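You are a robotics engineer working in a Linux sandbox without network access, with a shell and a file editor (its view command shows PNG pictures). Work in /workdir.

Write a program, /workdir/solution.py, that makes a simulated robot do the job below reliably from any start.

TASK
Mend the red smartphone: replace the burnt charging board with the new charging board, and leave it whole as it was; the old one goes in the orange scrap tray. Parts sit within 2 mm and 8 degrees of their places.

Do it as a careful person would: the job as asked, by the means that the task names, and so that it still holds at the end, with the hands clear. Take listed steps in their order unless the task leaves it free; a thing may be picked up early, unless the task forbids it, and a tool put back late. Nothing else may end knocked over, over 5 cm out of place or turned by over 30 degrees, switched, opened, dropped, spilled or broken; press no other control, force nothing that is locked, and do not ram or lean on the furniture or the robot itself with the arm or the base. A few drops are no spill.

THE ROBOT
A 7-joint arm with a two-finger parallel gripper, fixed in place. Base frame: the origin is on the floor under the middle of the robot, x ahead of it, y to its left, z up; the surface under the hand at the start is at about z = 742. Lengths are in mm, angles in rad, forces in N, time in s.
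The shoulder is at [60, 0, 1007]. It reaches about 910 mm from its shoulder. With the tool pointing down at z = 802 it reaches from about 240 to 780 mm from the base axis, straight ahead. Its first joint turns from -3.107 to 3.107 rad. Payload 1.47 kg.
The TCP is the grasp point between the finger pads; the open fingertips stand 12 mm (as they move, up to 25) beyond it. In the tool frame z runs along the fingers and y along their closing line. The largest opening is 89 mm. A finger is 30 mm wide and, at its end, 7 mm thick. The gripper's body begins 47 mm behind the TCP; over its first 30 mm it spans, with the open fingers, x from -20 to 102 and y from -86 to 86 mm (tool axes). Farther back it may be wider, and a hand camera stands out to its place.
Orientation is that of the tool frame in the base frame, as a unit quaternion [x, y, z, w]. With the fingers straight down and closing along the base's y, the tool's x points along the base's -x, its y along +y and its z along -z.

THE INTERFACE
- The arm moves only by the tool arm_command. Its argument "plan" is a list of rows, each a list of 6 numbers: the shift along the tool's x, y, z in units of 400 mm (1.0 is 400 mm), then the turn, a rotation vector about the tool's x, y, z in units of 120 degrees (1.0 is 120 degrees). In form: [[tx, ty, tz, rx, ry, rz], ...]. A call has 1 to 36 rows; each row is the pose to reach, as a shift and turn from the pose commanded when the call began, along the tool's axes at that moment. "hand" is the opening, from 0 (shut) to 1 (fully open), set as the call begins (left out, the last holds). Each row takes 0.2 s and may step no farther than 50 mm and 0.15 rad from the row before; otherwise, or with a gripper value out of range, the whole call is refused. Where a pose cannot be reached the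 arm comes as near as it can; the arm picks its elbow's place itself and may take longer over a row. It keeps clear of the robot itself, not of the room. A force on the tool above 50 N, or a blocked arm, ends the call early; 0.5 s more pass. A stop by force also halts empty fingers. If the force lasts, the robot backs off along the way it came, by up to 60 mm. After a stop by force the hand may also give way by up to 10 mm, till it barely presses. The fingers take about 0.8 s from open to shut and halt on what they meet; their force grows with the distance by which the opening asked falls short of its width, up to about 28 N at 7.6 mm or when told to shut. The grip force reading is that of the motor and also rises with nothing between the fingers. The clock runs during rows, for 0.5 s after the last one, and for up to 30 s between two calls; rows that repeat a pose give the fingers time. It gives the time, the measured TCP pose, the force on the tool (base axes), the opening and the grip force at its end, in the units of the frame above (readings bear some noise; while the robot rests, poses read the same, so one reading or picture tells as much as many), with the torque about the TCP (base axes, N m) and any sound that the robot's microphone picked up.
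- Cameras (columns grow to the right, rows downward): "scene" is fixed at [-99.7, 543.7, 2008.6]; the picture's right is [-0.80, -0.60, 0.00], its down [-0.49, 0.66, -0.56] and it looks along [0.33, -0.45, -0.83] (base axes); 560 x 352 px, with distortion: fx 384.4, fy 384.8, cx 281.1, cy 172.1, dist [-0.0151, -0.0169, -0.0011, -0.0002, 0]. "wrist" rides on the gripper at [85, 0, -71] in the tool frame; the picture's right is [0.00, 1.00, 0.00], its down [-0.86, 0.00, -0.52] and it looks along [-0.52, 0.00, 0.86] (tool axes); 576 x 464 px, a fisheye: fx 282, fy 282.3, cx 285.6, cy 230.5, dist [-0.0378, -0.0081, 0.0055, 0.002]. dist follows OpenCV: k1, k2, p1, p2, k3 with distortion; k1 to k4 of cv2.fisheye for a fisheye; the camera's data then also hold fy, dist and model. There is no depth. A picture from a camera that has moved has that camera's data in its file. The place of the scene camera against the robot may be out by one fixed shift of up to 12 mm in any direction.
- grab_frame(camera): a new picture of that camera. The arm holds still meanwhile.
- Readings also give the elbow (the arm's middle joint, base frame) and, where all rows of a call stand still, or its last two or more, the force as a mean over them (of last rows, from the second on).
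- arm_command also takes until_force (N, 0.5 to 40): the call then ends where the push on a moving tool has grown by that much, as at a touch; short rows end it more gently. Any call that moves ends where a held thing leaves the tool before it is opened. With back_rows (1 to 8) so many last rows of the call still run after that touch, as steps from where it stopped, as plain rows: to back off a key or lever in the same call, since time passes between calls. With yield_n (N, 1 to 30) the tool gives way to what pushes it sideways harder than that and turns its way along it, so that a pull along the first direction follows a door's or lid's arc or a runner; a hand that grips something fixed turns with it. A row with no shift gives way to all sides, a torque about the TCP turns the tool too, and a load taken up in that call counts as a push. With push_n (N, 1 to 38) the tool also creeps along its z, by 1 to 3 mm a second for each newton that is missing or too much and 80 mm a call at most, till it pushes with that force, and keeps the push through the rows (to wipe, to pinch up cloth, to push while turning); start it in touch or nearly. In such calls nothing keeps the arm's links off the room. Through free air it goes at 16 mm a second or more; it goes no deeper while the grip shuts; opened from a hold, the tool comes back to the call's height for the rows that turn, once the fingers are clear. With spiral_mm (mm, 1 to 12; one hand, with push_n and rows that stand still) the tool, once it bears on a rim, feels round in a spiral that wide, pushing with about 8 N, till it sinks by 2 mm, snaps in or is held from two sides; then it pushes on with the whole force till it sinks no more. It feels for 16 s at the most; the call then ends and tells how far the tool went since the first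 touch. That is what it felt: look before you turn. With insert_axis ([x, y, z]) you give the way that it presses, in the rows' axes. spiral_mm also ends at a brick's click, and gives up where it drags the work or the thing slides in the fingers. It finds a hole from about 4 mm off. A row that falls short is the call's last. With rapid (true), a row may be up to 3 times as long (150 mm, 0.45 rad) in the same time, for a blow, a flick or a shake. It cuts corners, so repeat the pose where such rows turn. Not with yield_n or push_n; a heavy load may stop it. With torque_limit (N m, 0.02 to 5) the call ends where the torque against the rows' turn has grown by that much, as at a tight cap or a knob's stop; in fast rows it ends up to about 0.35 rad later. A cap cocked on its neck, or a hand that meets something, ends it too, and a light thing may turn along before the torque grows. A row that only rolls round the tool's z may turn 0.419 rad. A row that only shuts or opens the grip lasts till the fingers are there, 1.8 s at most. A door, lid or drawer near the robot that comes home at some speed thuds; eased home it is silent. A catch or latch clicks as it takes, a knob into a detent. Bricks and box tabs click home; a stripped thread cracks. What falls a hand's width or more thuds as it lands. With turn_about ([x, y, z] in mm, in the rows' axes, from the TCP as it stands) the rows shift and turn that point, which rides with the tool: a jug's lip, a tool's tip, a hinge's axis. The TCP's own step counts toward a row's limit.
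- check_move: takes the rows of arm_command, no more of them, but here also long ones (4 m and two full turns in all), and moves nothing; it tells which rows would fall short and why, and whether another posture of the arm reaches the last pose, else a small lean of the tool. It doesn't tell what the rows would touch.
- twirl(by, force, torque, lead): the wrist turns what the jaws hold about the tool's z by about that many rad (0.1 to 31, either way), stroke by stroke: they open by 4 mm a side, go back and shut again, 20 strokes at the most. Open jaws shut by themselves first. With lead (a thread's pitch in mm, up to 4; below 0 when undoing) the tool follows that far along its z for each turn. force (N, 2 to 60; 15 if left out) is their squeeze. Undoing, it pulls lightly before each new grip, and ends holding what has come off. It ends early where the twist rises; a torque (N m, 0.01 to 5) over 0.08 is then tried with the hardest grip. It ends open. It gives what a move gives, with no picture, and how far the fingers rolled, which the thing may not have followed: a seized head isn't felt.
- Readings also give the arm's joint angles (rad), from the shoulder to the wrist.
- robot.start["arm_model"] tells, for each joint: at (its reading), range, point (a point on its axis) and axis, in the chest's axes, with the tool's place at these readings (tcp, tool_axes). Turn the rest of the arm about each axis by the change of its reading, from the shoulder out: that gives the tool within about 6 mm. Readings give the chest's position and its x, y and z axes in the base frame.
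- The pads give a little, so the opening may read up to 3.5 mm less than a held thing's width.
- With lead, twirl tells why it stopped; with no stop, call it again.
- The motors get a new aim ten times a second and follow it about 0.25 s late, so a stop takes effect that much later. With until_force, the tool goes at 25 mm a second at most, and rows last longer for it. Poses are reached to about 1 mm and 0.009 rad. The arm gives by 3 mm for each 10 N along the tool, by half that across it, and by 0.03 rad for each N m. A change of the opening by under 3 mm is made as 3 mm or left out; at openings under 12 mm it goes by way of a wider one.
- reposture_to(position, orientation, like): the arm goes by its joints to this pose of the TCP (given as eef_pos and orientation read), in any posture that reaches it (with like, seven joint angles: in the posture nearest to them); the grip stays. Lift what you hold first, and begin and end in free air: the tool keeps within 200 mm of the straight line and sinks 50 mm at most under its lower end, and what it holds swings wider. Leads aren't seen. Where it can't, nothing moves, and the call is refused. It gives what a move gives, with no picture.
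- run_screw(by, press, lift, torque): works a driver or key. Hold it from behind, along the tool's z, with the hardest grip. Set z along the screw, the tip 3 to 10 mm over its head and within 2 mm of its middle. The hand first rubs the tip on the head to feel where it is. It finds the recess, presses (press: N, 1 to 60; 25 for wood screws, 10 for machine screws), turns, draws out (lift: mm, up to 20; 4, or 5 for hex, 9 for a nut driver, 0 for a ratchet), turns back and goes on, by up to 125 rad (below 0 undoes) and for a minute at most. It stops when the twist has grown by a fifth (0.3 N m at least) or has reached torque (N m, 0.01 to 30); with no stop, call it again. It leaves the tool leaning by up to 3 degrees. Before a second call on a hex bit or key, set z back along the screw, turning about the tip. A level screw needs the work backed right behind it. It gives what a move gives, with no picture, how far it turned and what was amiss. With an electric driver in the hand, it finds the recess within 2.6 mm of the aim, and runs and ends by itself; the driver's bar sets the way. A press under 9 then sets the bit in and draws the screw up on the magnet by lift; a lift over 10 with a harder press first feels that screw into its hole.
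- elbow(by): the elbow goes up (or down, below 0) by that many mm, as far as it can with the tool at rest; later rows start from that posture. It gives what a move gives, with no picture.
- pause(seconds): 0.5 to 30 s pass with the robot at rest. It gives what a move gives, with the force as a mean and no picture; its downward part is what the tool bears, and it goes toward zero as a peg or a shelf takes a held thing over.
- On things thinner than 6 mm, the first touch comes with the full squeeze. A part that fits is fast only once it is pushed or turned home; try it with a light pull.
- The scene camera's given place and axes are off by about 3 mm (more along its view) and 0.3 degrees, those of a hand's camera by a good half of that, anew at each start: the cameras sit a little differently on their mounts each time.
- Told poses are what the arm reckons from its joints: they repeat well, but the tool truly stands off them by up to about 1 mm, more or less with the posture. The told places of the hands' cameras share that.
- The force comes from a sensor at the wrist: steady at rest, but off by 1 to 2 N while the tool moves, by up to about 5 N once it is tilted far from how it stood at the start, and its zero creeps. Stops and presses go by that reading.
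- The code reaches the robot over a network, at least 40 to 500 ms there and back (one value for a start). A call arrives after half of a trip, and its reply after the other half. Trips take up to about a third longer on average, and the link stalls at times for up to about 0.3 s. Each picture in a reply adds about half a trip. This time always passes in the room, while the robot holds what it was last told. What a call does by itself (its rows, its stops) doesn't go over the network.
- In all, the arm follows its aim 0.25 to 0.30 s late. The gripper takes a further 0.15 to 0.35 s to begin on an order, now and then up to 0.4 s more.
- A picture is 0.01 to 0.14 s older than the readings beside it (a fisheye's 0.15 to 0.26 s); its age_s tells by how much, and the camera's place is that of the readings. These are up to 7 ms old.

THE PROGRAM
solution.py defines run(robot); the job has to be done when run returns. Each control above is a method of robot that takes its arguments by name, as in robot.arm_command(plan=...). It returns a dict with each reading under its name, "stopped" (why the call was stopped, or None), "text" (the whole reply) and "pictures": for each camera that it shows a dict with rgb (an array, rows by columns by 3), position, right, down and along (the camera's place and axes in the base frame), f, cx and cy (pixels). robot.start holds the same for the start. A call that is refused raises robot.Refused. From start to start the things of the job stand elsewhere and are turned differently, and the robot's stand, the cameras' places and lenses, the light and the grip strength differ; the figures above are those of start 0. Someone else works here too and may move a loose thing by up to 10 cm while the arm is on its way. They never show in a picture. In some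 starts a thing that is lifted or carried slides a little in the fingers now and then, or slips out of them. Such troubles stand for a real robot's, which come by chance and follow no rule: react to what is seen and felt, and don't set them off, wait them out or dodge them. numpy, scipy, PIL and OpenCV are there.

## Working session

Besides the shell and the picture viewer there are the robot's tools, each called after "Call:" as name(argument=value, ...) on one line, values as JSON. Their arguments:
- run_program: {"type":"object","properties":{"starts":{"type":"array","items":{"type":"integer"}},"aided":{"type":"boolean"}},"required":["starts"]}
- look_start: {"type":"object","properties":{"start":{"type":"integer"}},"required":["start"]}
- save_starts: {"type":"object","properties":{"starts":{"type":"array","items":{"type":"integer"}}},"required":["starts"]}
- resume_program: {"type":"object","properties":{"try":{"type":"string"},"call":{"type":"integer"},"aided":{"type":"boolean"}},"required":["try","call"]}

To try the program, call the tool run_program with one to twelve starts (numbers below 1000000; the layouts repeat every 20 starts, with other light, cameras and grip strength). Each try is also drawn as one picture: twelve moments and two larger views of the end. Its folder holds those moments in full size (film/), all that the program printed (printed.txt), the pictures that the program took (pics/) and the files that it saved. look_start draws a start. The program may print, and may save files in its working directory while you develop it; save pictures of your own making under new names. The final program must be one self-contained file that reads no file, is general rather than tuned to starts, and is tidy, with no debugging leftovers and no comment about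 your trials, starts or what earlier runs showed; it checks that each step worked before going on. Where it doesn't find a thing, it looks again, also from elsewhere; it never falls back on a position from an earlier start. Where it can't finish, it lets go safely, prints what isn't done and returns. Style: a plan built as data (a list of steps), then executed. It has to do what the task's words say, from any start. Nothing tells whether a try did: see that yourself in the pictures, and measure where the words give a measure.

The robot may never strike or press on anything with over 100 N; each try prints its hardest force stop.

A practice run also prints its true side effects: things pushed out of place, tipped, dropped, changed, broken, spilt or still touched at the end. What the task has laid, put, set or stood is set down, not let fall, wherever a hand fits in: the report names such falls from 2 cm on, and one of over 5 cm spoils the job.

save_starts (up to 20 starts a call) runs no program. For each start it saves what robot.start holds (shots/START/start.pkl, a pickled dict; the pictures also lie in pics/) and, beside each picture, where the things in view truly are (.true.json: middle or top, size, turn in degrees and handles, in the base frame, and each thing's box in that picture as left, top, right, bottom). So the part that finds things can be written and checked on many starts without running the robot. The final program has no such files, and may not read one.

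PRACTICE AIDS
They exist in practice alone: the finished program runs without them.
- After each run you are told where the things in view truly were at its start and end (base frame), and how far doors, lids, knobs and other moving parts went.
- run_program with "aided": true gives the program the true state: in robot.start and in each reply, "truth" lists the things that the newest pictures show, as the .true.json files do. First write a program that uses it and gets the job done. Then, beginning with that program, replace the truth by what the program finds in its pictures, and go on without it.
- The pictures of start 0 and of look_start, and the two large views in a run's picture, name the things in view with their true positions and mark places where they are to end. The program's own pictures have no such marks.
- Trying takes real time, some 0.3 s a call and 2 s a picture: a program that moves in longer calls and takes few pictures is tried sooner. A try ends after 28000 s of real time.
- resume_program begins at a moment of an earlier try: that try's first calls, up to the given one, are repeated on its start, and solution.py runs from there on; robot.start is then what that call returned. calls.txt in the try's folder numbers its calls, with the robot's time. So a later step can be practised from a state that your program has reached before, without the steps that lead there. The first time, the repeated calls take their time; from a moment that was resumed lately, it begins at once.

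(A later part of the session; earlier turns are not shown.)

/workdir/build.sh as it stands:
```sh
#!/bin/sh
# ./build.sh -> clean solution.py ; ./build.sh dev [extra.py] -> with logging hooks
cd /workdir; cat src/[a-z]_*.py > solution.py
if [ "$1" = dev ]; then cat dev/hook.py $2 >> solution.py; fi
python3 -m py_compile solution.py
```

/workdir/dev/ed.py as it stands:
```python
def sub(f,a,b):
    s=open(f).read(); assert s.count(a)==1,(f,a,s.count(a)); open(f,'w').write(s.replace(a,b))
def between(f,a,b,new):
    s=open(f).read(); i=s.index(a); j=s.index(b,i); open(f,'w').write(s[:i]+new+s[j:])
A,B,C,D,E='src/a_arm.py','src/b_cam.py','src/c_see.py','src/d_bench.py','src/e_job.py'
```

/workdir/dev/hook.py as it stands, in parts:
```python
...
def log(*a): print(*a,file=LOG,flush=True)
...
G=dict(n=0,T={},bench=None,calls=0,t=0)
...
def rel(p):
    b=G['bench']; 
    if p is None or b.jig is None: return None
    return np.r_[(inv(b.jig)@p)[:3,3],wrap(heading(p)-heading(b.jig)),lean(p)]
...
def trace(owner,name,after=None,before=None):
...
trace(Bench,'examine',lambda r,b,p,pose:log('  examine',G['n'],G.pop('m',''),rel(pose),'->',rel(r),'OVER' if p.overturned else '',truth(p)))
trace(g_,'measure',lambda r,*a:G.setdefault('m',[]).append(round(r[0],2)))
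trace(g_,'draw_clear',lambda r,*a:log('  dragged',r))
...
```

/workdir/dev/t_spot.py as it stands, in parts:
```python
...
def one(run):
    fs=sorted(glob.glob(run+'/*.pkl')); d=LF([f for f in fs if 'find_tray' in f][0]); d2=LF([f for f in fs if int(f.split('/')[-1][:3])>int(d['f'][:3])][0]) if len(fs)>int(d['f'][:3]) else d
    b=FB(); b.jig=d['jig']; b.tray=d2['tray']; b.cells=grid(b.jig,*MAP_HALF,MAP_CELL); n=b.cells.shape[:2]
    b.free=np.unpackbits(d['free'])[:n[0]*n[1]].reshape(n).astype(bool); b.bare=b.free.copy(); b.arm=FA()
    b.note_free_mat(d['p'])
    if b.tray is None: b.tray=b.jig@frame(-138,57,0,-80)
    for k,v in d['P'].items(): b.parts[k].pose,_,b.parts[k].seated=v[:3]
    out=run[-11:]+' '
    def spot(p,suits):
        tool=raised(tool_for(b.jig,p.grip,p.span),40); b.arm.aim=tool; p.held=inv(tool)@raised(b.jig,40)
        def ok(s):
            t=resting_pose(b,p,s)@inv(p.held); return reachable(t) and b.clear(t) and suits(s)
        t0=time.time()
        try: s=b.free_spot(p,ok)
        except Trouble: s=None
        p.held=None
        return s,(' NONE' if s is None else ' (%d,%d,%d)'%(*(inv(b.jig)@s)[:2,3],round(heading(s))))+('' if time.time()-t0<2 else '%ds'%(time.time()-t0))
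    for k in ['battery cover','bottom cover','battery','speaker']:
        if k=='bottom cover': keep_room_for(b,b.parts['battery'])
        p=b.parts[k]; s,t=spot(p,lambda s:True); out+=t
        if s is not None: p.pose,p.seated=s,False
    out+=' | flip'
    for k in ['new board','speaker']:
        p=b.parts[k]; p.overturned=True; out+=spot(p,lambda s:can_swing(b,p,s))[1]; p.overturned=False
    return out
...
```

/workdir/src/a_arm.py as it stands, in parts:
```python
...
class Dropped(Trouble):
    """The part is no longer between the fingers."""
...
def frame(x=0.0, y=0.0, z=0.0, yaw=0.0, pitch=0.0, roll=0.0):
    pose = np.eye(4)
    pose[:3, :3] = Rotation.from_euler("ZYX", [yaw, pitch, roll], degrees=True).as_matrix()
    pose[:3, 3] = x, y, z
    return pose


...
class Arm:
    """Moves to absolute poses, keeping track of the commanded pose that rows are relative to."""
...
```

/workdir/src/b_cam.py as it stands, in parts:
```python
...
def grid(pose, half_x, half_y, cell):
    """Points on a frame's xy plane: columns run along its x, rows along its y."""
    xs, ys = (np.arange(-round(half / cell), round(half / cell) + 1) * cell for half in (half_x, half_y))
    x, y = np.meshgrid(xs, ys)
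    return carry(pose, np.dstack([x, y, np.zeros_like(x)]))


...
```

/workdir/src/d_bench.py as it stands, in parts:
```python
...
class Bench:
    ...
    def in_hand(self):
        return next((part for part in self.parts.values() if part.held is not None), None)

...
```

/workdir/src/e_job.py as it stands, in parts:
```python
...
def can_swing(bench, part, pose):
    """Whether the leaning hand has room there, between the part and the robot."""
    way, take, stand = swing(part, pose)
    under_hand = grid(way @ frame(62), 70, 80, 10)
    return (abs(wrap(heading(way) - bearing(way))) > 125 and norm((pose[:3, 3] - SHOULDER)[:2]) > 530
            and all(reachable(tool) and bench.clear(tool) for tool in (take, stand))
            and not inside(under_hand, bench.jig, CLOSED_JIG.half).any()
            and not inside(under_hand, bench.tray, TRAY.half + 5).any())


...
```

```bash
cd /workdir/dev && sed -i "s/^    out=run\[-11:\]+' '/    for p in b.parts.values(): p.pose=b.jig@p.seat if p.seated else p.pose\n&/" t_spot.py && python3 t_spot.py
cat > drop.py <<'E'


# ---- practice only: lets parts fall on purpose
import random
_send0=Arm._send
D=dict(left=None,rng=None,todo={})
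def _arm_drop(b,p,d):
    if D['rng'] is None: D['rng']=random.Random(int(abs(b.robot.start['pictures']['wrist']['rgb'].astype(int).sum()))+SEED)
    r=D['rng']; D['left']=r.uniform(15,190) if r.random()<RATE.get(p.name,0) else None
trace(g_,'move_part',before=_arm_drop)
def _send(self,path,**o):
    b=G['bench']
    if D['left'] is not None and self.load is not None and b.in_hand is not None:
        here=self.aim
        for k,pose in enumerate(path):
            d=norm(pose[:3,3]-here[:3,3])
            if d>D['left']:
                D['left']=None
                if k: _send0(self,path[:k],**o)
                if self.touched: return
                self.load=None; log('  DROP at',rel(self.pose@b.in_hand.held))
                rest=path[k:k+2]; _send0(self,rest+rest[-1:]*2,hand=(self.width+D['rng'].uniform(2,5))/89)
                raise Dropped('forced drop')
            D['left']-=d; here=pose
    _send0(self,path,**o)
Arm._send=_send
E
cd .. ; (cat dev/drop.py; echo "SEED=0; RATE={'battery cover':.7,'bottom cover':.8,'battery':.8,'speaker':.8,'new board':1,'burnt board':.8}") > dev/x.py; ./build.sh dev dev/x.py
```

```text
025_start14  (-133,46,90) (-17,74,90) (70,-94,0) (2,-74,0) | flip (-90,162,0) (-41,174,0)
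/026_start1  (-138,6,-90) (-18,74,90) (-106,122,0) (53,-73,0) | flip (-26,133,0) (-38,174,0)
026_start16  (-142,-109,-90) (-26,74,90) (69,-89,0) (-18,-77,0) | flip (-10,-142,0) (-34,-69,0)
026_start19  (-78,-102,0) (-2,74,90) (97,-94,0) (14,-74,0) | flip (-98,202,0) (-70,202,-90)11s
/026_start7  (-138,18,-90) (-126,134,0) (-158,-98,0) (-42,78,0) | flip (-170,134,0) (-174,114,0)
027_start20  (-133,102,0) (-17,73,-90) (-37,-98,0) (26,-74,0) | flip (74,-122,0) (26,-74,0)
027_start22  (-138,5,-90) (-18,73,90) (-106,121,0) (-18,-62,0) | flip (-26,133,0) (-38,174,0)
027_start24  (-125,-94,0) (-89,97,0) (-129,1,0) (-41,77,0) | flip (-149,93,30) (-162,73,0)
027_start25  (-138,26,-90) (-22,-90,0) (70,-94,0) (-42,78,0) | flip (-90,142,0) (-38,174,0)3s
027_start26  (-129,-94,60) (-13,-90,0) (74,-94,0) (-37,77,0) | flip (-21,-154,60) (-33,-154,-30)2s
027_start28  (-137,26,-90) (-42,74,90) (70,-94,0) (-93,126,0) | flip (-157,142,30) (-166,126,0)
027_start29  (-118,-98,1) (-90,98,1) (-134,-2,1) (-22,-78,1) | flip (-134,85,1) (-162,70,1)
027_start30  (-138,26,-90) (-17,-93,0) (-109,142,0) (-42,82,0) | flip (46,-65,-90) (26,-69,0)
027_start31  (-138,26,-90) (-38,74,90) (69,-94,0) (30,74,0) | flip (-90,142,0) (-38,174,0)
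027_start32  (-138,25,-90) (-77,85,0) (74,-94,0) (-34,73,0) | flip (-157,141,30) (-165,125,0)
027_start33  (-134,58,90) (-38,78,90) (-106,173,0) (18,-74,0) | flip (-26,138,0) (-38,173,0)
027_start35  (-138,26,-90) (-18,-94,0) (-154,138,0) (-42,82,0) | flip (38,-57,90) (26,-73,0)
```

```bash
cd /workdir && python3 - <<'E'
exec(open('dev/ed.py').read())
sub(E,"    under_hand = grid(way @ frame(62), 70, 80, 10)\n","    under_hand = np.vstack([grid(way @ frame(x), half_x, half_y, 10).reshape(-1, 3)\n                            for x, half_x, half_y in ((62, 70, 80), (-26, 20, 20))])\n")
E
./build.sh dev dev/x.py; cat > dev/ev.sh <<'E'
#!/bin/sh
# events of a run: drops and what followed
for d in runs/$1*; do echo "## $d $(tail -1 $d/log.txt)"; grep -E '^==|DROP|PRINT|examine|dragged|shut False|50 N|blocked|left the' $d/log.txt | grep -v 'forced drop' | sed -E 's/ +/ /g; s/\[ /[/g; s/([0-9])\.[0-9]*([] ])/\1\2/g; s/ call [0-9]+ t .*//; s/PRINT The [a-z ]*: /> /; s/stopped in row.*(50 N|blocked|left the).*/\1/' | awk '/^==/{h=$0;next} {if(h){print h;h=""} print}' | cut -c1-150; done
E
chmod +x dev/ev.sh; sed -i "s/G.setdefault('m',\[\]).append(round(r\[0\],2))/G.setdefault('m',[]).append(int(100*r[0]))/" dev/hook.py; ./build.sh dev dev/x.py
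```

```text
(no output)
```

Call:
run_program(starts=[106,109,117,118], aided=true)

```text
start 106: the program ran to its end; ended at 2139 s after 907 calls; force stops 0; side effects: none; picture: runs/032_start106/film.png
truly, at the start (base frame, mm): new charging board middle [496.0, 310.0, 744.0], turned -127.0 degrees; battery cover middle [570.0, 450.0, 769.0], turned -90.0 degrees; orange scrap tray top [434.0, 506.0, 746.0], turned 100.0 degrees; yellow plug middle [448.0, 194.0, 748.0], turned 0.0 degrees; black plug middle [496.0, 194.0, 748.0], turned 0.0 degrees; red plug middle [400.0, 194.0, 748.0], turned 0.0 degrees; white plug middle [544.0, 192.0, 746.0], turned 0.0 degrees; scrap tray middle [434.0, 506.0, 752.0], turned 100.0 degrees
truly, at the end (base frame, mm): new charging board middle [521.0, 450.0, 768.0], turned -90.0 degrees; used battery middle [557.0, 450.0, 768.0], turned -90.0 degrees; ringer speaker middle [520.0, 443.0, 768.0], turned -90.0 degrees; bottom cover middle [433.0, 428.0, 753.0], turned -80.0 degrees; battery cover middle [528.0, 341.0, 746.0], turned -18.0 degrees; burnt charging board middle [433.0, 508.0, 748.0], turned -80.0 degrees; orange scrap tray top [434.0, 506.0, 746.0], turned 100.0 degrees; black plug middle [496.0, 194.0, 748.0], turned 0.0 degrees; white plug middle [544.0, 192.0, 746.0], turned 0.0 degrees; yellow plug middle [448.0, 194.0, 748.0], turned 0.0 degrees; red plug middle [400.0, 194.0, 748.0], turned 0.0 degrees; scrap tray middle [434.0, 506.0, 752.0], turned 100.0 degrees; leaflet middle [871.0, 485.0, 873.0], turned -84.0 degrees
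The bottom cover: forced drop.
The battery: forced drop.
The new board: forced drop.
The new board: it has to be taken anew.
The battery: the fingers had no room round it.
The battery: it slipped out of the fingers.
The battery: the fingers had no room round it.
The battery: forced drop.
The battery: it has to be taken anew.
The bottom cover: forced drop.
The bottom cover: it leaned on something and was drawn clear.
The bottom cover: it leaned on something and was drawn clear.
The bottom cover: it leaned on something and was drawn clear.
The bottom cover: it leaned on something and was drawn clear.
The bottom cover: the fingers had no room round it.
The bottom cover: it leaned on something and was drawn clear.
The bottom cover: it leaned on something and was drawn clear.
The bottom cover: the fingers had no room round it.
The bottom cover: it leaned on something and was drawn clear.
The bottom cover: it leaned on something and was drawn clear.
The bottom cover: it leaned on something and was drawn clear.
The bottom cover: it leaned on something and was drawn clear.
The bottom cover: it leaned on something and was drawn clear.
Stopped, since the bottom cover could not be moved. Not done: put in: bottom cover; put in: battery cover; throw out: burnt board.

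start 109: the program ran to its end; ended at 519 s after 255 calls; force stops 0; side effects: none; picture: runs/032_start109/film.png
truly, at the start (base frame, mm): new charging board middle [549.0, 173.0, 744.0], turned -85.0 degrees; battery cover middle [570.0, 350.0, 769.0], turned -90.0 degrees; orange scrap tray top [675.0, 228.0, 746.0], turned 2.0 degrees; black plug middle [496.0, 94.0, 748.0], turned 0.0 degrees; white plug middle [544.0, 92.0, 746.0], turned 0.0 degrees; yellow plug middle [448.0, 94.0, 748.0], turned 0.0 degrees; red plug middle [400.0, 94.0, 748.0], turned 0.0 degrees; scrap tray middle [675.0, 228.0, 752.0], turned 2.0 degrees
truly, at the end (base frame, mm): new charging board middle [524.0, 293.0, 755.0], turned -94.0 degrees; used battery middle [452.0, 439.0, 744.0], turned -90.0 degrees; ringer speaker middle [552.0, 269.0, 744.0], turned -91.0 degrees; bottom cover middle [539.0, 417.0, 744.0], turned 0.0 degrees; battery cover middle [452.0, 252.0, 746.0], turned -90.0 degrees; burnt charging board middle [680.0, 240.0, 748.0], turned -125.0 degrees; orange scrap tray top [675.0, 228.0, 746.0], turned 2.0 degrees; yellow plug middle [448.0, 94.0, 748.0], turned 0.0 degrees; white plug middle [544.0, 92.0, 746.0], turned 0.0 degrees; red plug middle [400.0, 94.0, 748.0], turned 0.0 degrees; scrap tray middle [675.0, 228.0, 752.0], turned 2.0 degrees; leaflet middle [885.0, 361.0, 873.0], turned -93.0 degrees
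The bottom cover: forced drop.
The battery: forced drop.
The speaker: forced drop.
The burnt board: forced drop.
The new board: forced drop.
Stopped, since the new board is nowhere to be seen. Not done: put in: new board; put in: speaker; put in: battery; put in: bottom cover; put in: battery cover; throw out: burnt board.

start 117: the program ran to its end; ended at 496 s after 184 calls; force stops 0; side effects: none; picture: runs/032_start117/film.png
truly, at the start (base frame, mm): new charging board middle [561.0, 146.0, 744.0], turned -99.0 degrees; battery cover middle [520.0, 300.0, 769.0], turned -90.0 degrees; orange scrap tray top [419.0, 191.0, 746.0], turned -80.0 degrees; black plug middle [446.0, 44.0, 748.0], turned 0.0 degrees; white plug middle [494.0, 42.0, 746.0], turned 0.0 degrees; yellow plug middle [398.0, 44.0, 748.0], turned 0.0 degrees; red plug middle [350.0, 44.0, 748.0], turned 0.0 degrees; scrap tray middle [419.0, 191.0, 752.0], turned -80.0 degrees
truly, at the end (base frame, mm): new charging board middle [561.0, 146.0, 744.0], turned -99.0 degrees; used battery middle [504.0, 321.0, 769.0], turned -90.0 degrees; ringer speaker middle [470.0, 293.0, 769.0], turned -90.0 degrees; bottom cover middle [501.0, 210.0, 744.0], turned -90.0 degrees; battery cover middle [441.0, 498.0, 746.0], turned -5.0 degrees; burnt charging board middle [470.0, 300.0, 768.0], turned -90.0 degrees; orange scrap tray top [419.0, 191.0, 746.0], turned -80.0 degrees; scrap tray middle [419.0, 191.0, 752.0], turned -80.0 degrees; leaflet middle [831.0, 307.0, 873.0], turned -99.0 degrees; black plug middle [446.0, 44.0, 748.0], turned 0.0 degrees; yellow plug middle [398.0, 44.0, 748.0], turned 0.0 degrees; white plug middle [494.0, 42.0, 746.0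], turned 0.0 degrees; red plug middle [350.0, 44.0, 748.0], turned 0.0 degrees
The battery: forced drop.
The battery: it leaned on something and was drawn clear.
Stopped, since the battery is nowhere to be seen. Not done: take off: battery; take off: speaker; throw out: burnt board; put in: new board; put in: speaker; put in: battery; put in: bottom cover; put in: battery cover; throw out: burnt board.

start 118: the program ran to its end; ended at 1199 s after 554 calls; force stops 0; side effects: none; picture: runs/032_start118/film.png
truly, at the start (base frame, mm): new charging board middle [530.0, 311.0, 744.0], turned -113.0 degrees; battery cover middle [470.0, 450.0, 769.0], turned -90.0 degrees; orange scrap tray top [365.0, 332.0, 746.0], turned -90.0 degrees; scrap tray middle [365.0, 332.0, 752.0], turned -90.0 degrees; red plug middle [300.0, 194.0, 748.0], turned 0.0 degrees; yellow plug middle [348.0, 194.0, 748.0], turned 0.0 degrees; black plug middle [396.0, 194.0, 748.0], turned 0.0 degrees; white plug middle [444.0, 192.0, 746.0], turned 0.0 degrees
truly, at the end (base frame, mm): new charging board middle [530.0, 311.0, 744.0], turned -113.0 degrees; used battery middle [458.0, 450.0, 768.0], turned -90.0 degrees; bottom cover middle [423.0, 450.0, 769.0], turned -90.0 degrees; battery cover middle [394.0, 457.0, 761.0], turned -180.0 degrees; orange scrap tray top [365.0, 331.0, 746.0], turned -90.0 degrees; scrap tray middle [365.0, 331.0, 752.0], turned -90.0 degrees; black plug middle [396.0, 194.0, 748.0], turned 0.0 degrees; yellow plug middle [348.0, 194.0, 748.0], turned 0.0 degrees; white plug middle [444.0, 192.0, 746.0], turned 0.0 degrees; red plug middle [300.0, 194.0, 748.0], turned 0.0 degrees; leaflet middle [728.0, 584.0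, 873.0], turned -89.0 degrees
The battery cover: forced drop.
The battery cover: the fingers had no room round it.
The battery cover: it leaned on something and was drawn clear.
The battery cover: the fingers had no room round it.
The battery cover: it leaned on something and was drawn clear.
The battery cover: it leaned on something and was drawn clear.
The battery cover: it leaned on something and was drawn clear.
The battery cover: the fingers had no room round it.
The battery cover: it leaned on something and was drawn clear.
The battery cover: the fingers had no room round it.
The battery cover: the fingers had no room round it.
The battery cover: the fingers had no room round it.
The battery cover: it leaned on something and was drawn clear.
The battery cover: the fingers had no room round it.
Stopped, since the battery cover could not be moved. Not done: take off: battery cover; keep room for: battery; take off: bottom cover; take off: battery; take off: speaker; throw out: burnt board; put in: new board; put in: speaker; put in: battery; put in: bottom cover; put in: battery cover; throw out: burnt board.
```

```bash
cd /workdir; dev/ev.sh 032
```

```text
## runs/032_start106 end calls 907 t 2139.1 cpu 345
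 examine 11 [88, 26] [-74 -139 0 -35 0 ] -> [-73 -140 0 -36 0 ] truth [-74 -140 2] -37 0
== bottom cover lay_aside
 DROP at [-13 -89 33 -0 0]
== battery lay_aside
 DROP at [39 -55 40 -0 0]
 examine 24 [85, 73] [49 -94 0 30 0 ] -> [48 -94 0 28 0 ] truth [48 -95 2] 28 0
== new board refit
 DROP at [-63 -80 39 -20 0]
 examine 36 [87, 23] [-53 -75 0 14 0 ] -> [-53 -75 0 13 0 ] truth [-54 -75 2] 13 0
> it has to be taken anew.
== battery refit
 dragged True
> the fingers had no room round it.
 ! call 318 [] left the
> it slipped out of the fingers.
 dragged True
> the fingers had no room round it.
 DROP at [84 -142 39 88 0]
 examine 58 [85, 73] [76 -125 0 78 0 ] -> [77 -126 0 75 0 ] truth [77 -126 2] 76 0
> it has to be taken anew.
== bottom cover refit
 DROP at [-145 -27 41 0 0]
 examine 70 [41, 45] [-7 15 24 -90 0 ] -> None truth [-141 -19 12] -7 20
 examine 72 [51, 48] [-96 -77 0 150 0 ] -> None truth [-141 -19 12] -7 20
 examine 74 [49, 45] [-140 -19 0 -14 0 ] -> None truth [-141 -19 12] -7 20
 examine 77 [61, 66] [-155 -141 0 60 0 ] -> [-155 -141 7 60 15] truth [-141 -19 12] -7 20
 examine 81 [61, 65] [-77 -158 0 -109 0 ] -> [-81 -156 7 73 21] truth [-137 -22 11] 10 19
 dragged True
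> it leaned on something and was drawn clear.
 examine 85 [62, 67] [-81 -157 0 73 0 ] -> [-81 -156 7 72 22] truth [-137 -22 11] 10 19
 examine 89 [61, 63] [-65 -161 0 72 0 ] -> [-65 -161 6 72 12] truth [-137 -22 11] 10 19
 dragged True
> it leaned on something and was drawn clear.
 examine 93 [61, 65] [-65 -162 0 72 0 ] -> [-65 -161 7 73 14] truth [-137 -22 11] 10 19
 examine 97 [60, 64] [-56 -163 0 73 0 ] -> [-55 -162 6 73 19] truth [-137 -22 11] 10 19
 dragged True
> it leaned on something and was drawn clear.
 examine 101 [60, 66] [-55 -163 0 73 0 ] -> [-55 -162 7 73 20] truth [-137 -22 11] 10 19
 examine 105 [60, 64] [-65 -162 0 73 0 ] -> [-65 -161 6 73 16] truth [-137 -22 11] 10 19
 dragged True
> it leaned on something and was drawn clear.
 examine 109 [56, 63] [-65 -161 0 73 0 ] -> [-65 -162 0 71 0 ] truth [-137 -22 11] 10 19
 examine 113 [60, 63] [-54 -162 0 71 0 ] -> [-54 -162 6 74 18] truth [-137 -22 11] 10 19
 dragged True
> the fingers had no room round it.
 examine 117 [61, 64] [-54 -162 0 74 0 ] -> [-54 -162 6 73 17 ] truth [-137 -22 11] 10 19
 examine 121 [61, 65] [-44 -162 0 73 0 ] -> [-43 -161 7 73 16] truth [-137 -22 11] 10 19
 dragged True
> it leaned on something and was drawn clear.
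 examine 125 [60, 62] [-43 -162 0 73 0 ] -> [-43 -162 6 73 15 ] truth [-137 -22 11] 10 19
 examine 129 [61, 64] [-54 -158 0 73 0 ] -> [-54 -158 7 73 19] truth [-137 -22 11] 10 19
 dragged True
> it leaned on something and was drawn clear.
 examine 133 [56, 63] [-54 -159 0 73 0 ] -> [-55 -159 0 72 0 ] truth [-137 -22 11] 10 19
 examine 137 [61, 63] [-41 -161 0 72 0 ] -> [-41 -161 6 74 16] truth [-137 -22 11] 10 19
 dragged True
> the fingers had no room round it.
 examine 141 [60, 65] [-42 -162 0 74 0 ] -> [-41 -160 7 73 16] truth [-137 -22 11] 10 19
 examine 145 [55, 62] [-53 -159 0 73 0 ] -> [-53 -159 0 72 0 ] truth [-137 -22 11] 10 19
 dragged True
> it leaned on something and was drawn clear.
 examine 150 [61, 65] [-53 -158 0 72 0 ] -> [-52 -158 7 73 22] truth [-137 -22 11] 10 19
 examine 154 [60, 63] [-46 -158 0 73 0 ] -> [-45 -158 6 73 15 ] truth [-137 -22 11] 10 19
 dragged True
> it leaned on something and was drawn clear.
 examine 158 [60, 61] [-45 -159 0 73 0 ] -> [-45 -158 6 73 15] truth [-137 -22 11] 10 19
 examine 162 [61, 64] [-57 -159 0 73 0 ] -> [-56 -158 6 74 15] truth [-137 -22 11] 10 19
 dragged True
> it leaned on something and was drawn clear.
 examine 166 [60, 62] [-57 -159 0 74 0 ] -> [-56 -158 6 73 14] truth [-137 -22 11] 10 19
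 examine 170 [61, 64] [-48 -158 0 73 0 ] -> [-47 -158 6 74 15] truth [-137 -22 11] 10 19
 dragged True
> it leaned on something and was drawn clear.
 examine 174 [61, 64] [-48 -159 0 74 0 ] -> [-48 -158 6 75 16] truth [-137 -22 11] 10 19
 examine 178 [61, 65] [-59 -156 0 70 0 ] -> [-58 -155 7 72 17] truth [-137 -22 11] 10 19
 dragged True
> it leaned on something and was drawn clear.
PRINT Stopped, since the bottom cover could not be moved. Not done: put in: bottom cover; put in: battery cover; throw out: burnt board.
## runs/032_start109 end calls 255 t 519.1 cpu 163
 examine 11 [71, 16] [-20 -176 0 5 0 ] -> [-20 -176 0 4 0 ] truth [-20 -176 3] 5 0
== bottom cover lay_aside
 DROP at [-81 78 41 -0 0]
 examine 19 [92, 91] [-94 92 0 -15 0 ] -> [-94 92 0 -16 0 ] truth [-94 94 3] -16 0
== battery lay_aside
 DROP at [-73 -0 39 -0 0]
 examine 25 [71, 47] [-110 12 0 -5 0 ] -> [-109 11 0 -3 0 ] truth [-108 14 7] -2 9
== speaker lay_aside
 DROP at [-121 14 6 0 0]
== burnt board scrap
 DROP at [79 -77 39 -0 0]
 examine 36 [85, 79] [109 -109 4 -33 0 ] -> [111 -109 4 -34 0 ] truth [111 -109 7] -35 0
== new board refit
 DROP at [-36 -78 40 2 0]
 examine 41 [73, 9] [-34 -58 0 -8 0 ] -> [-35 -57 3 -4 10] truth [-35 -57 8] -4 11
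 examine 44 [-33 -79 0 -94 0 ] -> None truth [-45 -56 14] -4 89
 examine 46 [37, 15] [-38 -60 0 -4 0 ] -> None truth [-45 -56 14] -4 89
 examine 47 [-196 -72 0 80 0 ] -> None truth [-45 -56 14] -4 89
 examine 51 [39, 18] [-31 -59 0 30 0 ] -> None truth [-45 -56 14] -4 89
PRINT Stopped, since the new board is nowhere to be seen. Not done: put in: new board; put in: speaker; put in: battery; put in: bottom cover; put in:
## runs/032_start117 end calls 184 t 496.1 cpu 194
 examine 11 [86, 28] [41 -153 0 -10 0 ] -> [42 -153 0 -9 0 ] truth [41 -154 2] -9 0
== battery lay_aside
 DROP at [-11 -0 41 0 0 ]
 examine 22 [43, 68] [-141 -3 0 0 0 ] -> None truth [-16 21 27] 0 0
 examine 25 [41, 64] [-140 73 0 -5 0 ] -> None truth [-16 21 27] 0 0
 examine 27 [41, 70] [-135 -5 0 175 0 ] -> [-138 -3 4 0 3] OVER truth [-16 21 27] 0 0
 examine 31 [42, 71] [-133 91 0 175 0 ] -> [-137 93 4 0 4] OVER truth [-16 21 27] 0 0
 dragged True
> it leaned on something and was drawn clear.
 examine 34 [43, 71] [-134 92 0 175 0 ] -> [-137 93 5 0 4] OVER truth [-16 21 27] 0 0
 examine 38 [40, 68] [-85 160 0 -4 0 ] -> None OVER truth [-16 21 27] 0 0
 examine 40 [34, 59] [-73 237 0 165 0 ] -> None OVER truth [-16 21 27] 0 0
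 examine 42 [-17 33 0 0 0 ] -> None OVER truth [-16 21 27] 0 0
 examine 43 [-3 32 0 -90 0 ] -> None OVER truth [-16 21 27] 0 0
 examine 46 [39, 69] [-86 159 0 -5 0 ] -> None OVER truth [-16 21 27] 0 0
 examine 48 [39, 69] [-79 158 0 175 0 ] -> None OVER truth [-16 21 27] 0 0
 examine 50 [35, 60] [-79 239 0 -20 0 ] -> None OVER truth [-16 21 27] 0 0
 examine 53 [39, 68] [-86 160 0 -5 0 ] -> None OVER truth [-16 21 27] 0 0
 examine 56 [39, 69] [-86 160 0 -5 0 ] -> None OVER truth [-16 21 27] 0 0
 examine 59 [41, 69] [-85 158 0 -5 0 ] -> None OVER truth [-16 21 27] 0 0
 examine 61 [42, 69] [-78 157 0 175 0 ] -> None OVER truth [-16 21 27] 0 0
PRINT Stopped, since the battery is nowhere to be seen. Not done: take off: battery; take off: speaker; throw out: burnt board; put in: new board; put
## runs/032_start118 end calls 554 t 1198.5 cpu 120
 examine 11 [89, 27] [59 -138 0 -25 0 ] -> [59 -138 0 -23 0 ] truth [60 -139 2] -23 0
== battery cover lay_aside
 DROP at [-68 12 41 -44 0]
 examine 17 [62, 67] [-78 11 0 -84 0 ] -> [-77 11 0 -84 0 ] truth [-79 6 19] -85 31
 dragged False
> the fingers had no room round it.
 examine 21 [73, 65] [-73 6 24 -85 0 ] -> [-75 7 16 -91 22] truth [-76 7 19] -90 31
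 examine 25 [60, 60] [-75 15 0 -91 0 ] -> [-72 12 4 -89 11] truth [-76 7 19] -90 31
 dragged True
> it leaned on something and was drawn clear.
 examine 28 [60, 61] [-72 16 0 85 0 ] -> [-72 12 4 -89 12 ] truth [-76 7 19] -90 31
 dragged False
 dragged False
> the fingers had no room round it.
 examine 31 [68, 65] [-73 6 24 -85 0 ] -> [-76 7 18 -91 18] truth [-76 7 19] -90 31
 examine 35 [60, 55] [-73 15 0 -91 0 ] -> [-72 12 2 -89 8 ] truth [-76 7 19] -90 31
 dragged True
> it leaned on something and was drawn clear.
 examine 38 [73, 64] [-73 6 24 -85 0 ] -> [-75 7 17 -91 22] truth [-76 7 19] -90 31
 examine 42 [59, 58] [-75 15 0 -91 0 ] -> [-72 13 3 -89 10] truth [-76 7 19] -90 31
 dragged True
> it leaned on something and was drawn clear.
 examine 45 [69, 65] [-73 6 24 -85 0 ] -> [-75 7 18 -91 19] truth [-76 7 19] -90 31
 examine 49 [60, 61] [-75 15 0 -91 0 ] -> [-72 13 3 -89 9] truth [-76 7 19] -90 31
 dragged True
> it leaned on something and was drawn clear.
 examine 52 [60, 66] [-70 17 0 85 0 ] -> [-72 13 4 -89 11] truth [-76 7 19] -90 31
 dragged False
 dragged False
> the fingers had no room round it.
 examine 55 [73, 65] [-73 6 24 -85 0 ] -> [-75 7 17 -91 22] truth [-76 7 19] -90 31
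 examine 59 [59, 66] [-75 14 0 -91 0 ] -> [-73 12 4 -92 12] truth [-77 7 19] -92 31
 dragged True
> it leaned on something and was drawn clear.
 examine 62 [59, 66] [-70 16 0 82 0 ] -> [-73 12 4 -92 12] truth [-77 7 19] -92 31
 dragged False
 dragged False
> the fingers had no room round it.
 examine 65 [61, 62] [-71 14 0 -92 0 ] -> [-72 11 4 -89 11] truth [-76 6 19] -90 31
 dragged False
 dragged False
> the fingers had no room round it.
 examine 68 [61, 60] [-70 15 0 85 0 ] -> [-72 11 2 -89 7] truth [-76 7 19] -90 31
 dragged False
 dragged False
> the fingers had no room round it.
 examine 71 [68, 65] [-73 6 24 -85 0 ] -> [-75 7 18 -91 18] truth [-76 7 19] -90 31
 examine 75 [59, 62] [-73 15 0 -91 0 ] -> [-73 14 0 -89 0 ] truth [-76 7 19] -90 31
 dragged True
> it leaned on something and was drawn clear.
 examine 79 [55, 61] [-70 16 0 85 0 ] -> [-72 15 0 -89 0 ] truth [-76 7 19] -90 31
 dragged False
> the fingers had no room round it.
PRINT Stopped, since the battery cover could not be moved. Not done: take off: battery cover; keep room for: battery; take off: bottom cover; take off
```

```bash
cd /workdir
sed -n '/== battery refit/,/DROP/p' runs/032_start106/log.txt | cut -c1-150; awk '$1>=283 && $1<=320' runs/032_start106/moves.txt | cut -c1-120; grep -n "down True" runs/032_start106/log.txt | head -4
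```

```text
== battery refit call 286 t 556.9 pic 44
  confirm 45 [  97.83 -153.66    0.     88.87    0.  ] [-0.18 -0.28 -0.38] truth [  97. -154.    2.] 90.0 0
  confirm 46 [  94.17 -143.38    0.     89.06    0.  ] [-1.38 -0.2   0.19] truth [  94. -144.    2.] 90.0 0
  dragged True
PRINT The battery: the fingers had no room round it.
  confirm 47 [-49.68  -7.6   25.    -1.53   0.  ] [-0.39 -0.26 -1.55] truth [-50.  -7.  26.] 0.0 0
  confirm 48 [  94.43 -143.35    0.     88.95    0.  ] [ 0.04 -0.26 -0.11] truth [  94. -144.    2.] 90.0 0
  shut True w 50.0 off [ -0.26  -0.06  -0.2    0.25  -0.   179.96] F [ 0.67 -0.08  0.43] z 0.2
    ! call 318 [] stopped in row 4: the held thing left the tool; the commanded pose is now the measured one w 39.2 [0.6, -0.1, 0.1]
PRINT The battery: it slipped out of the fingers.
  confirm 49 [-49.95  -7.27  25.    -0.09   0.  ] [-0.29  0.32  1.45] truth [-50.  -7.  26.] 0.0 0
  confirm 50 [  96.67 -143.8     0.     88.31    0.  ] [-0.71 -2.26 -0.64] truth [  97. -144.    2.] 89.0 0
  confirm 51 [  84.35 -142.16    0.     88.34    0.  ] [-0.21  1.65  0.03] truth [  84. -143.    2.] 89.0 0
  dragged True
PRINT The battery: the fingers had no room round it.
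  confirm 52 [-49.62  -6.7   25.    -0.18   0.  ] [ 0.33  0.57 -0.09] truth [-50.  -7.  26.] 0.0 0
  confirm 53 [  84.48 -142.22    0.     88.36    0.  ] [-0.05 -0.13  0.02] truth [  84. -143.    2.] 89.0 0
  shut True w 50.3 off [ -0.02  -0.58  -0.52  -0.25   0.51 179.86] F [ 0.58 -0.14  0.11] z 0.07
  DROP at [  84.52 -142.43   39.47   88.51    0.36]
283 553.9 jaws/let_go 6 [-50.4  -4.2  51.7] -90 F [0.59, -0.44, 0.84] w 21.8 
284 555.5 let_go/refit 4 [-50.4  -4.2  63.2] -90 F [0.7, -0.4, 0.1] w 21.8 
285 556.9 travel/look_at 2 [-50.2 -16.5  63.7] -90 F [0.4, 0.1, 0.6] w 21.8 
287 561.8 travel/look_at 16 [  52.1 -104.6   64.4] 144 F [0.6, -0.1, 0.1] w 21.8 
288 564.3 travel/look_at 8 [  97.8 -144.1   64.1] 89 F [0.3, -0.3, 0.2] w 21.8 
290 569.3 travel/draw_clear 15 [  95.3 -143.9   64.3] -152 F [0.7, -0.3, 0.0] w 0.0 
291 572.5 travel/draw_clear 11 [  93.4 -143.7   64. ] -72 F [0.2, -0.3, 0.5] w 0.0 
292 578.5 touch/draw_clear 27 [  94.2 -142.8   29. ] -72 F [0.4, -0.6, 0.5] w 0.0 stopped in row 26: the force on the to
293 580.3 touch/draw_clear 4 [  94.  -143.1   29. ] -72 F [0.27, 0.01, 3.0] w 0.0 
294 583.0 slide/draw_clear 9 [  91.  -133.    29.1] -72 F [1.13, -1.31, 3.07] w 0.0 
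295 584.4 travel/draw_clear 3 [  89.6 -131.4   62. ] -72 F [0.8, 0.2, 0.4] w 0.0 
296 585.8 travel/draw_clear 2 [  91.3 -133.1   64.5] -72 F [0.9, 0.0, -0.1] w 58.5 
297 589.8 travel/look_at 15 [  92.9 -132.4   63.4] 168 F [0.7, -0.4, 0.2] w 58.5 
298 592.9 travel/look_at 11 [  94.  -132.9   63.9] 89 F [0.7, -0.2, 0.3] w 58.5 
300 595.9 jaws/recover 6 [  94.  -132.8   63.9] 89 F [0.63, -0.24, 0.25] w 58.5 
301 597.2 travel/recover 2 [  94.  -132.8   63.9] 89 F [0.63, -0.26, 0.27] w 58.5 
302 601.2 travel/look_at 16 [ -5.3 -51.9  64.2] -145 F [0.5, -0.5, 0.2] w 58.5 
303 603.7 travel/look_at 8 [-49.5 -17.2  63.9] -90 F [0.7, -0.3, 0.2] w 58.5 
305 608.6 travel/look_at 16 [ 50.9 -97.7  63.5] 144 F [0.7, -0.1, -0.1] w 58.5 
306 611.1 travel/look_at 8 [  94.  -133.5   64. ] 89 F [0.8, -0.1, 0.2] w 58.5 
308 615.7 travel/try_grips 15 [  94.6 -137.6   64.2] -154 F [0.3, -0.1, -0.1] w 54.4 
309 618.4 travel/try_grips 9 [  94.2 -138.9   63.6] -91 F [0.7, -0.1, 0.1] w 54.4 
310 620.9 lower/try_grips 8 [  94.3 -139.    32.1] -91 F [0.5, 0.0, 0.2] w 54.4 
311 623.7 touch/try_grips 9 [  94.2 -139.3   22.3] -91 F [0.6, -0.2, 0.9] w 54.4 stopped in row 9: the force on the tool
312 625.4 touch/try_grips 4 [  94.2 -139.3   22.3] -91 F [1.14, 0.52, 2.85] w 54.4 
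313 626.5 settle/try_grips 1 [  94.4 -140.1   24.2] -91 F [0.8, -0.3, 0.5] w 54.4 
314 627.8 settle/try_grips 2 [  94.5 -140.1   24.3] -91 F [0.5, -0.3, 0.1] w 54.4 
315 629.2 settle/try_grips 2 [  94.7 -139.3   24.5] -91 F [0.5, -0.1, 0.4] w 54.4 
316 630.5 settle/try_grips 2 [  94.3 -139.3   24.3] -91 F [0.7, -0.1, 0.3] w 54.4 
317 633.0 jaws/shut_on 6 [  94.3 -139.3   24.6] -91 F [0.67, -0.08, 0.43] w 50.0 
318 634.7 try_grips/pick_up 4 [  94.3 -139.    39.5] -91 F [0.6, -0.1, 0.1] w 39.2 stopped in row 4: the held thing left
319 637.2 jaws/recover 6 [  94.3 -138.9   39.6] -91 F [0.5, -0.02, 0.13] w 58.1 
320 638.8 travel/recover 3 [  94.3 -139.1   63.9] -91 F [0.4, -0.1, 0.0] w 58.1 
7:  down True [-130.    -98.      0.09   60.      0.17]
16:  down True [-186.    -38.      0.18    0.      0.46]
25:  down True [  98.   -154.      0.31   90.      0.45]
30:  down True [-22.   -78.     0.02   0.     0.09]
```

```bash
cd /workdir && cat build.sh && wc -l src/*.py && cat src/a_arm.py
```

```text
#!/bin/sh
# ./build.sh -> clean solution.py ; ./build.sh dev [extra.py] -> with logging hooks
cd /workdir; cat src/[a-z]_*.py > solution.py
if [ "$1" = dev ]; then cat dev/hook.py $2 >> solution.py; fi
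python3 -m py_compile solution.py
  276 src/a_arm.py
   94 src/b_cam.py
  218 src/c_see.py
  302 src/d_bench.py
  441 src/e_job.py
 1331 total
"""Replace the burnt charging board of the red smartphone in the repair jig.

Lengths are in mm, forces in N and angles in degrees unless they are called rad.
Poses are 4 x 4 matrices in the base frame.
"""
from dataclasses import dataclass

import cv2
import numpy as np
from numpy.linalg import inv, norm
from scipy.optimize import least_squares
from scipy.spatial.transform import Rotation


class Trouble(Exception):
    """A step did not work."""


class Lost(Trouble):
    """A thing can't be found."""


class Dropped(Trouble):
    """The part is no longer between the fingers."""


# ---------------------------------------------------------------- geometry

DOWN = np.diag([-1.0, 1.0, -1.0, 1.0])  # fingers down, closing along y


def frame(x=0.0, y=0.0, z=0.0, yaw=0.0, pitch=0.0, roll=0.0):
    pose = np.eye(4)
    pose[:3, :3] = Rotation.from_euler("ZYX", [yaw, pitch, roll], degrees=True).as_matrix()
    pose[:3, 3] = x, y, z
    return pose


def twist(vector):
    """The pose of a shift followed by a rotation vector in rad."""
    pose = frame(*vector[:3])
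    pose[:3, :3] = Rotation.from_rotvec(vector[3:]).as_matrix()
    return pose


def offset(start, end):
    """The shift and rotation vector that lead from one pose to another, in the first one's axes."""
    step = inv(start) @ end
    return np.r_[step[:3, 3], Rotation.from_matrix(step[:3, :3]).as_rotvec()]


def carry(pose, points):
    return np.asarray(points, float) @ pose[:3, :3].T + pose[:3, 3]


def raised(pose, by):
    return frame(z=by) @ pose


def at_height(pose, z):
    return raised(pose, z - pose[2, 3])


def heading(pose):
    return np.degrees(np.arctan2(-pose[0, 1], pose[1, 1]))


def wrap(angle):
    return (angle + 180.0) % 360.0 - 180.0


def level(pose, z=None):
    return frame(pose[0, 3], pose[1, 3], pose[2, 3] if z is None else z, heading(pose))


def lean(pose):
    return np.degrees(np.arccos(np.clip(pose[2, 2], -1.0, 1.0)))


def inside(points, pose, half):
    """Which points lie over a rectangle of that half size round a pose."""
    return np.all(abs(carry(inv(level(pose)), points)[..., :2]) < half, axis=-1)


def within(pose, other, half):
    return bool(inside(pose[:3, 3], other, half))


# ---------------------------------------------------------------- the arm

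FULL_OPENING = 89.0
POSTURE = [0.7, 0.0, 0.0, 1.9, 0.0, 1.25, -2.4]  # elbow up, far from the joints' limits
SHOULDER = np.array([60.0, 0.0, 1007.0])


def finger_reach(opening):
    """How far the fingertips stand beyond the TCP."""
    return float(np.interp(opening, [0, 15, 25, 40, 52, 62, 75, 89],
                           [24.0, 25.1, 25.2, 24.1, 22.5, 20.6, 17.2, 12.2]))


def bearing(pose):
    x, y, _ = pose[:3, 3] - SHOULDER
    return np.degrees(np.arctan2(y, x))


def wrist_turn(pose):
    """The last joint's angle in the working posture, with the sign of the heading."""
    return wrap(heading(pose) - bearing(pose) + 180.0)


def overreach(pose):
    """By how much a pose with the fingers about down lies beyond the stretched arm."""
    x, y, z = carry(pose, (0, 0, -270)) - SHOULDER
    return np.hypot(x, y) - 76 - np.sqrt(636 ** 2 - z ** 2)


def reachable(pose):
    return overreach(pose) < 0 and abs(wrist_turn(pose)) < 169


def inward(pose, by):
    way = np.radians(bearing(pose))
    return frame(-by * np.cos(way), -by * np.sin(way)) @ pose


def drawn_in(pose):
    """The pose, brought toward the robot as far as its reach asks."""
    return inward(pose, max(0.0, overreach(pose) + 8))


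def pressing(pose, depth):
    """The aim that presses straight down at a pose, given that the arm yields outward as well as upward."""
    return inward(raised(pose, -depth), 0.28 * depth)


def told_pose(reply):
    pose = frame(*reply["eef_pos"])
    pose[:3, :3] = Rotation.from_quat(reply["orientation"]).as_matrix()
    return pose


class Arm:
    """Moves to absolute poses, keeping track of the commanded pose that rows are relative to."""

    def __init__(self, robot):
        self.robot = robot
        self.sounds = ""
        self.load = None  # the width of what the fingers hold
        self._read(robot.start)
        self.aim = self.pose

    def _read(self, reply):
        self.pose = told_pose(reply)
        self.force = np.array(reply.get("mean force", reply["ft_force"]), float)
        self.width = reply["width"]
        self.stopped = reply["stopped"] or ""
        self.touched = "as was asked" in self.stopped
        self.sounds += " ".join(line for line in reply["text"].split("\n") if "heard" in line)

    def _call(self, control, **arguments):
        try:
            self._read(control(**arguments))
        except self.robot.Refused as refusal:
            raise Trouble(f"a move was refused: {refusal}")

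    @property
    def latched(self):
        """Whether the last that was heard of a catch is that it took."""
        return self.sounds.rfind("snap") > self.sounds.rfind("pop")

    @property
    def lowest(self):
        """The height of the fingertips' lowest corner."""
        return carry(self.pose, [(x, 0, finger_reach(self.width)) for x in (-15, 15)])[:, 2].min()

    def _path(self, goals, step):
        """Poses no farther apart than a row allows; the heading keeps within the wrist's range."""
        path, here = [], self.aim
        for goal in goals:
            turn = wrist_turn(goal) + bearing(goal) - wrist_turn(here) - bearing(here)
            lean = offset(frame(yaw=turn) @ here, goal)[3:]
            shift = goal[:3, 3] - here[:3, 3]
            count = int(max(norm(shift) / step, (abs(np.radians(turn)) + norm(lean)) / 0.14)) + 1
            for share in np.arange(1, count + 1) / count:
                pose = frame(yaw=share * turn) @ here @ twist(np.r_[0, 0, 0, share * lean])
                pose[:3, 3] = here[:3, 3] + share * shift
                path.append(pose)
            here = goal
        return path

    def _send(self, path, **options):
        start = self.aim
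        scale = [400.0] * 3 + [np.radians(120.0)] * 3
        self._call(self.robot.arm_command, plan=[(offset(start, pose) / scale).tolist() for pose in path], **options)
        self.aim = self.pose if self.stopped else path[-1]
        if self.touched:
            way = offset(start, path[-1])
            self.aim = start @ twist(way * (offset(start, self.pose)[:3] @ way[:3]) / (way[:3] @ way[:3]))
        if self.load is not None and ("left the tool" in self.stopped or self.width < self.load - 2.5):
            self.load = None
            raise Dropped("it slipped out of the fingers")
        if self.stopped and not self.touched and "left the tool" not in self.stopped:
            raise Trouble("the arm was stopped by something in its way")

    def drive(self, *goals, step=1.5, rest=0, **options):
        """Takes the aim through the poses in straight lines; the tool may bear on something meanwhile."""
        path = self._path(goals, step)
        path += path[-1:] * rest
        while path:
            turned = [abs(wrist_turn(pose) - wrist_turn(self.aim)) for pose in path[:36]]
            count = int(np.sum(np.maximum.accumulate(turned) < 120))
            self._send(path[:count], **options)
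            if self.touched:
                return
            path = self._path(goals[-1:], step) if self.stopped else path[count:]

    def move(self, *goals, step=40.0, rest=0, opening=None):
        """Goes through the poses in free air, and sets the reckoned aim right by where the tool arrives."""
        options = {} if opening is None else {"hand": min(opening / FULL_OPENING, 1.0)}
        for _ in range(2):
            self.drive(*goals, step=step, rest=rest, **options)
            error = offset(self.aim, self.pose)
            if norm(error[:3]) < 3.0 + norm(self.force) and norm(error[3:]) < 0.05:
                if norm(self.force) < 2.5:
                    self.aim = self.aim @ twist(error * (0.25 if norm(error[:3]) < 1.3 else 1.0))
                return
            if norm(self.force) > 8:
                raise Trouble("something is in the hand's way")
            self.aim, goals = self.pose, goals[-1:]
        raise Trouble("a pose is out of reach")

    def settle(self, goal, sideways=0.5, upright=0.3):
        """Goes to a pose, and hops up and back until it has landed close to it."""
        self.move(goal, step=4)
        for _ in range(5):
            miss = self.pose[:3, 3] - goal[:3, 3]
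            if norm(miss[:2]) < sideways and abs(miss[2]) < upright:
                return
            self.move(raised(goal, 2.0), goal)

    def touch(self, depth):
        """Sinks by that much at most, until it bears lightly on something; tells whether it does."""
        idle, lowest = self.force[2], self.aim[2, 3] - depth
        for _ in range(12):
            if self.aim[2, 3] < lowest + 0.5:
                break
            self.drive(at_height(self.aim, lowest), until_force=2.5)
            if self.touched:
                self.drive(pressing(self.aim, 1.6), rest=2)
                if self.force[2] - idle > 1.3 or self.pose[2, 3] - self.aim[2, 3] > 1.1:
                    return True
        return False

    def lower(self, depth):
        """Sinks briskly by that much, unless it bumps into something."""
        if depth > 0:
            self.drive(raised(self.aim, -depth), step=4, until_force=5)

    def slide(self, goal):
        """Goes across to a pose, bearing lightly all the way on what is under it."""
        self.drive(goal, step=max(2.0, norm(offset(self.aim, goal)[:3]) / 30), rest=2, push_n=3)
        self.aim = self.pose

    def ease(self):
        """Stays where it is and all but stops pushing."""
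        self.drive(raised(self.pose, -0.4), step=3, rest=1)

    def jaws(self, opening):
        self.load = None
        self._send([self.aim] * 6, hand=float(np.clip(opening / FULL_OPENING, 0.0, 1.0)))

    def reposture(self, goal):
        turn = Rotation.from_matrix(goal[:3, :3]).as_quat()
        self._call(self.robot.reposture_to, position=goal[:3, 3].tolist(), orientation=turn.tolist(), like=POSTURE)
        self.aim = self.pose
```

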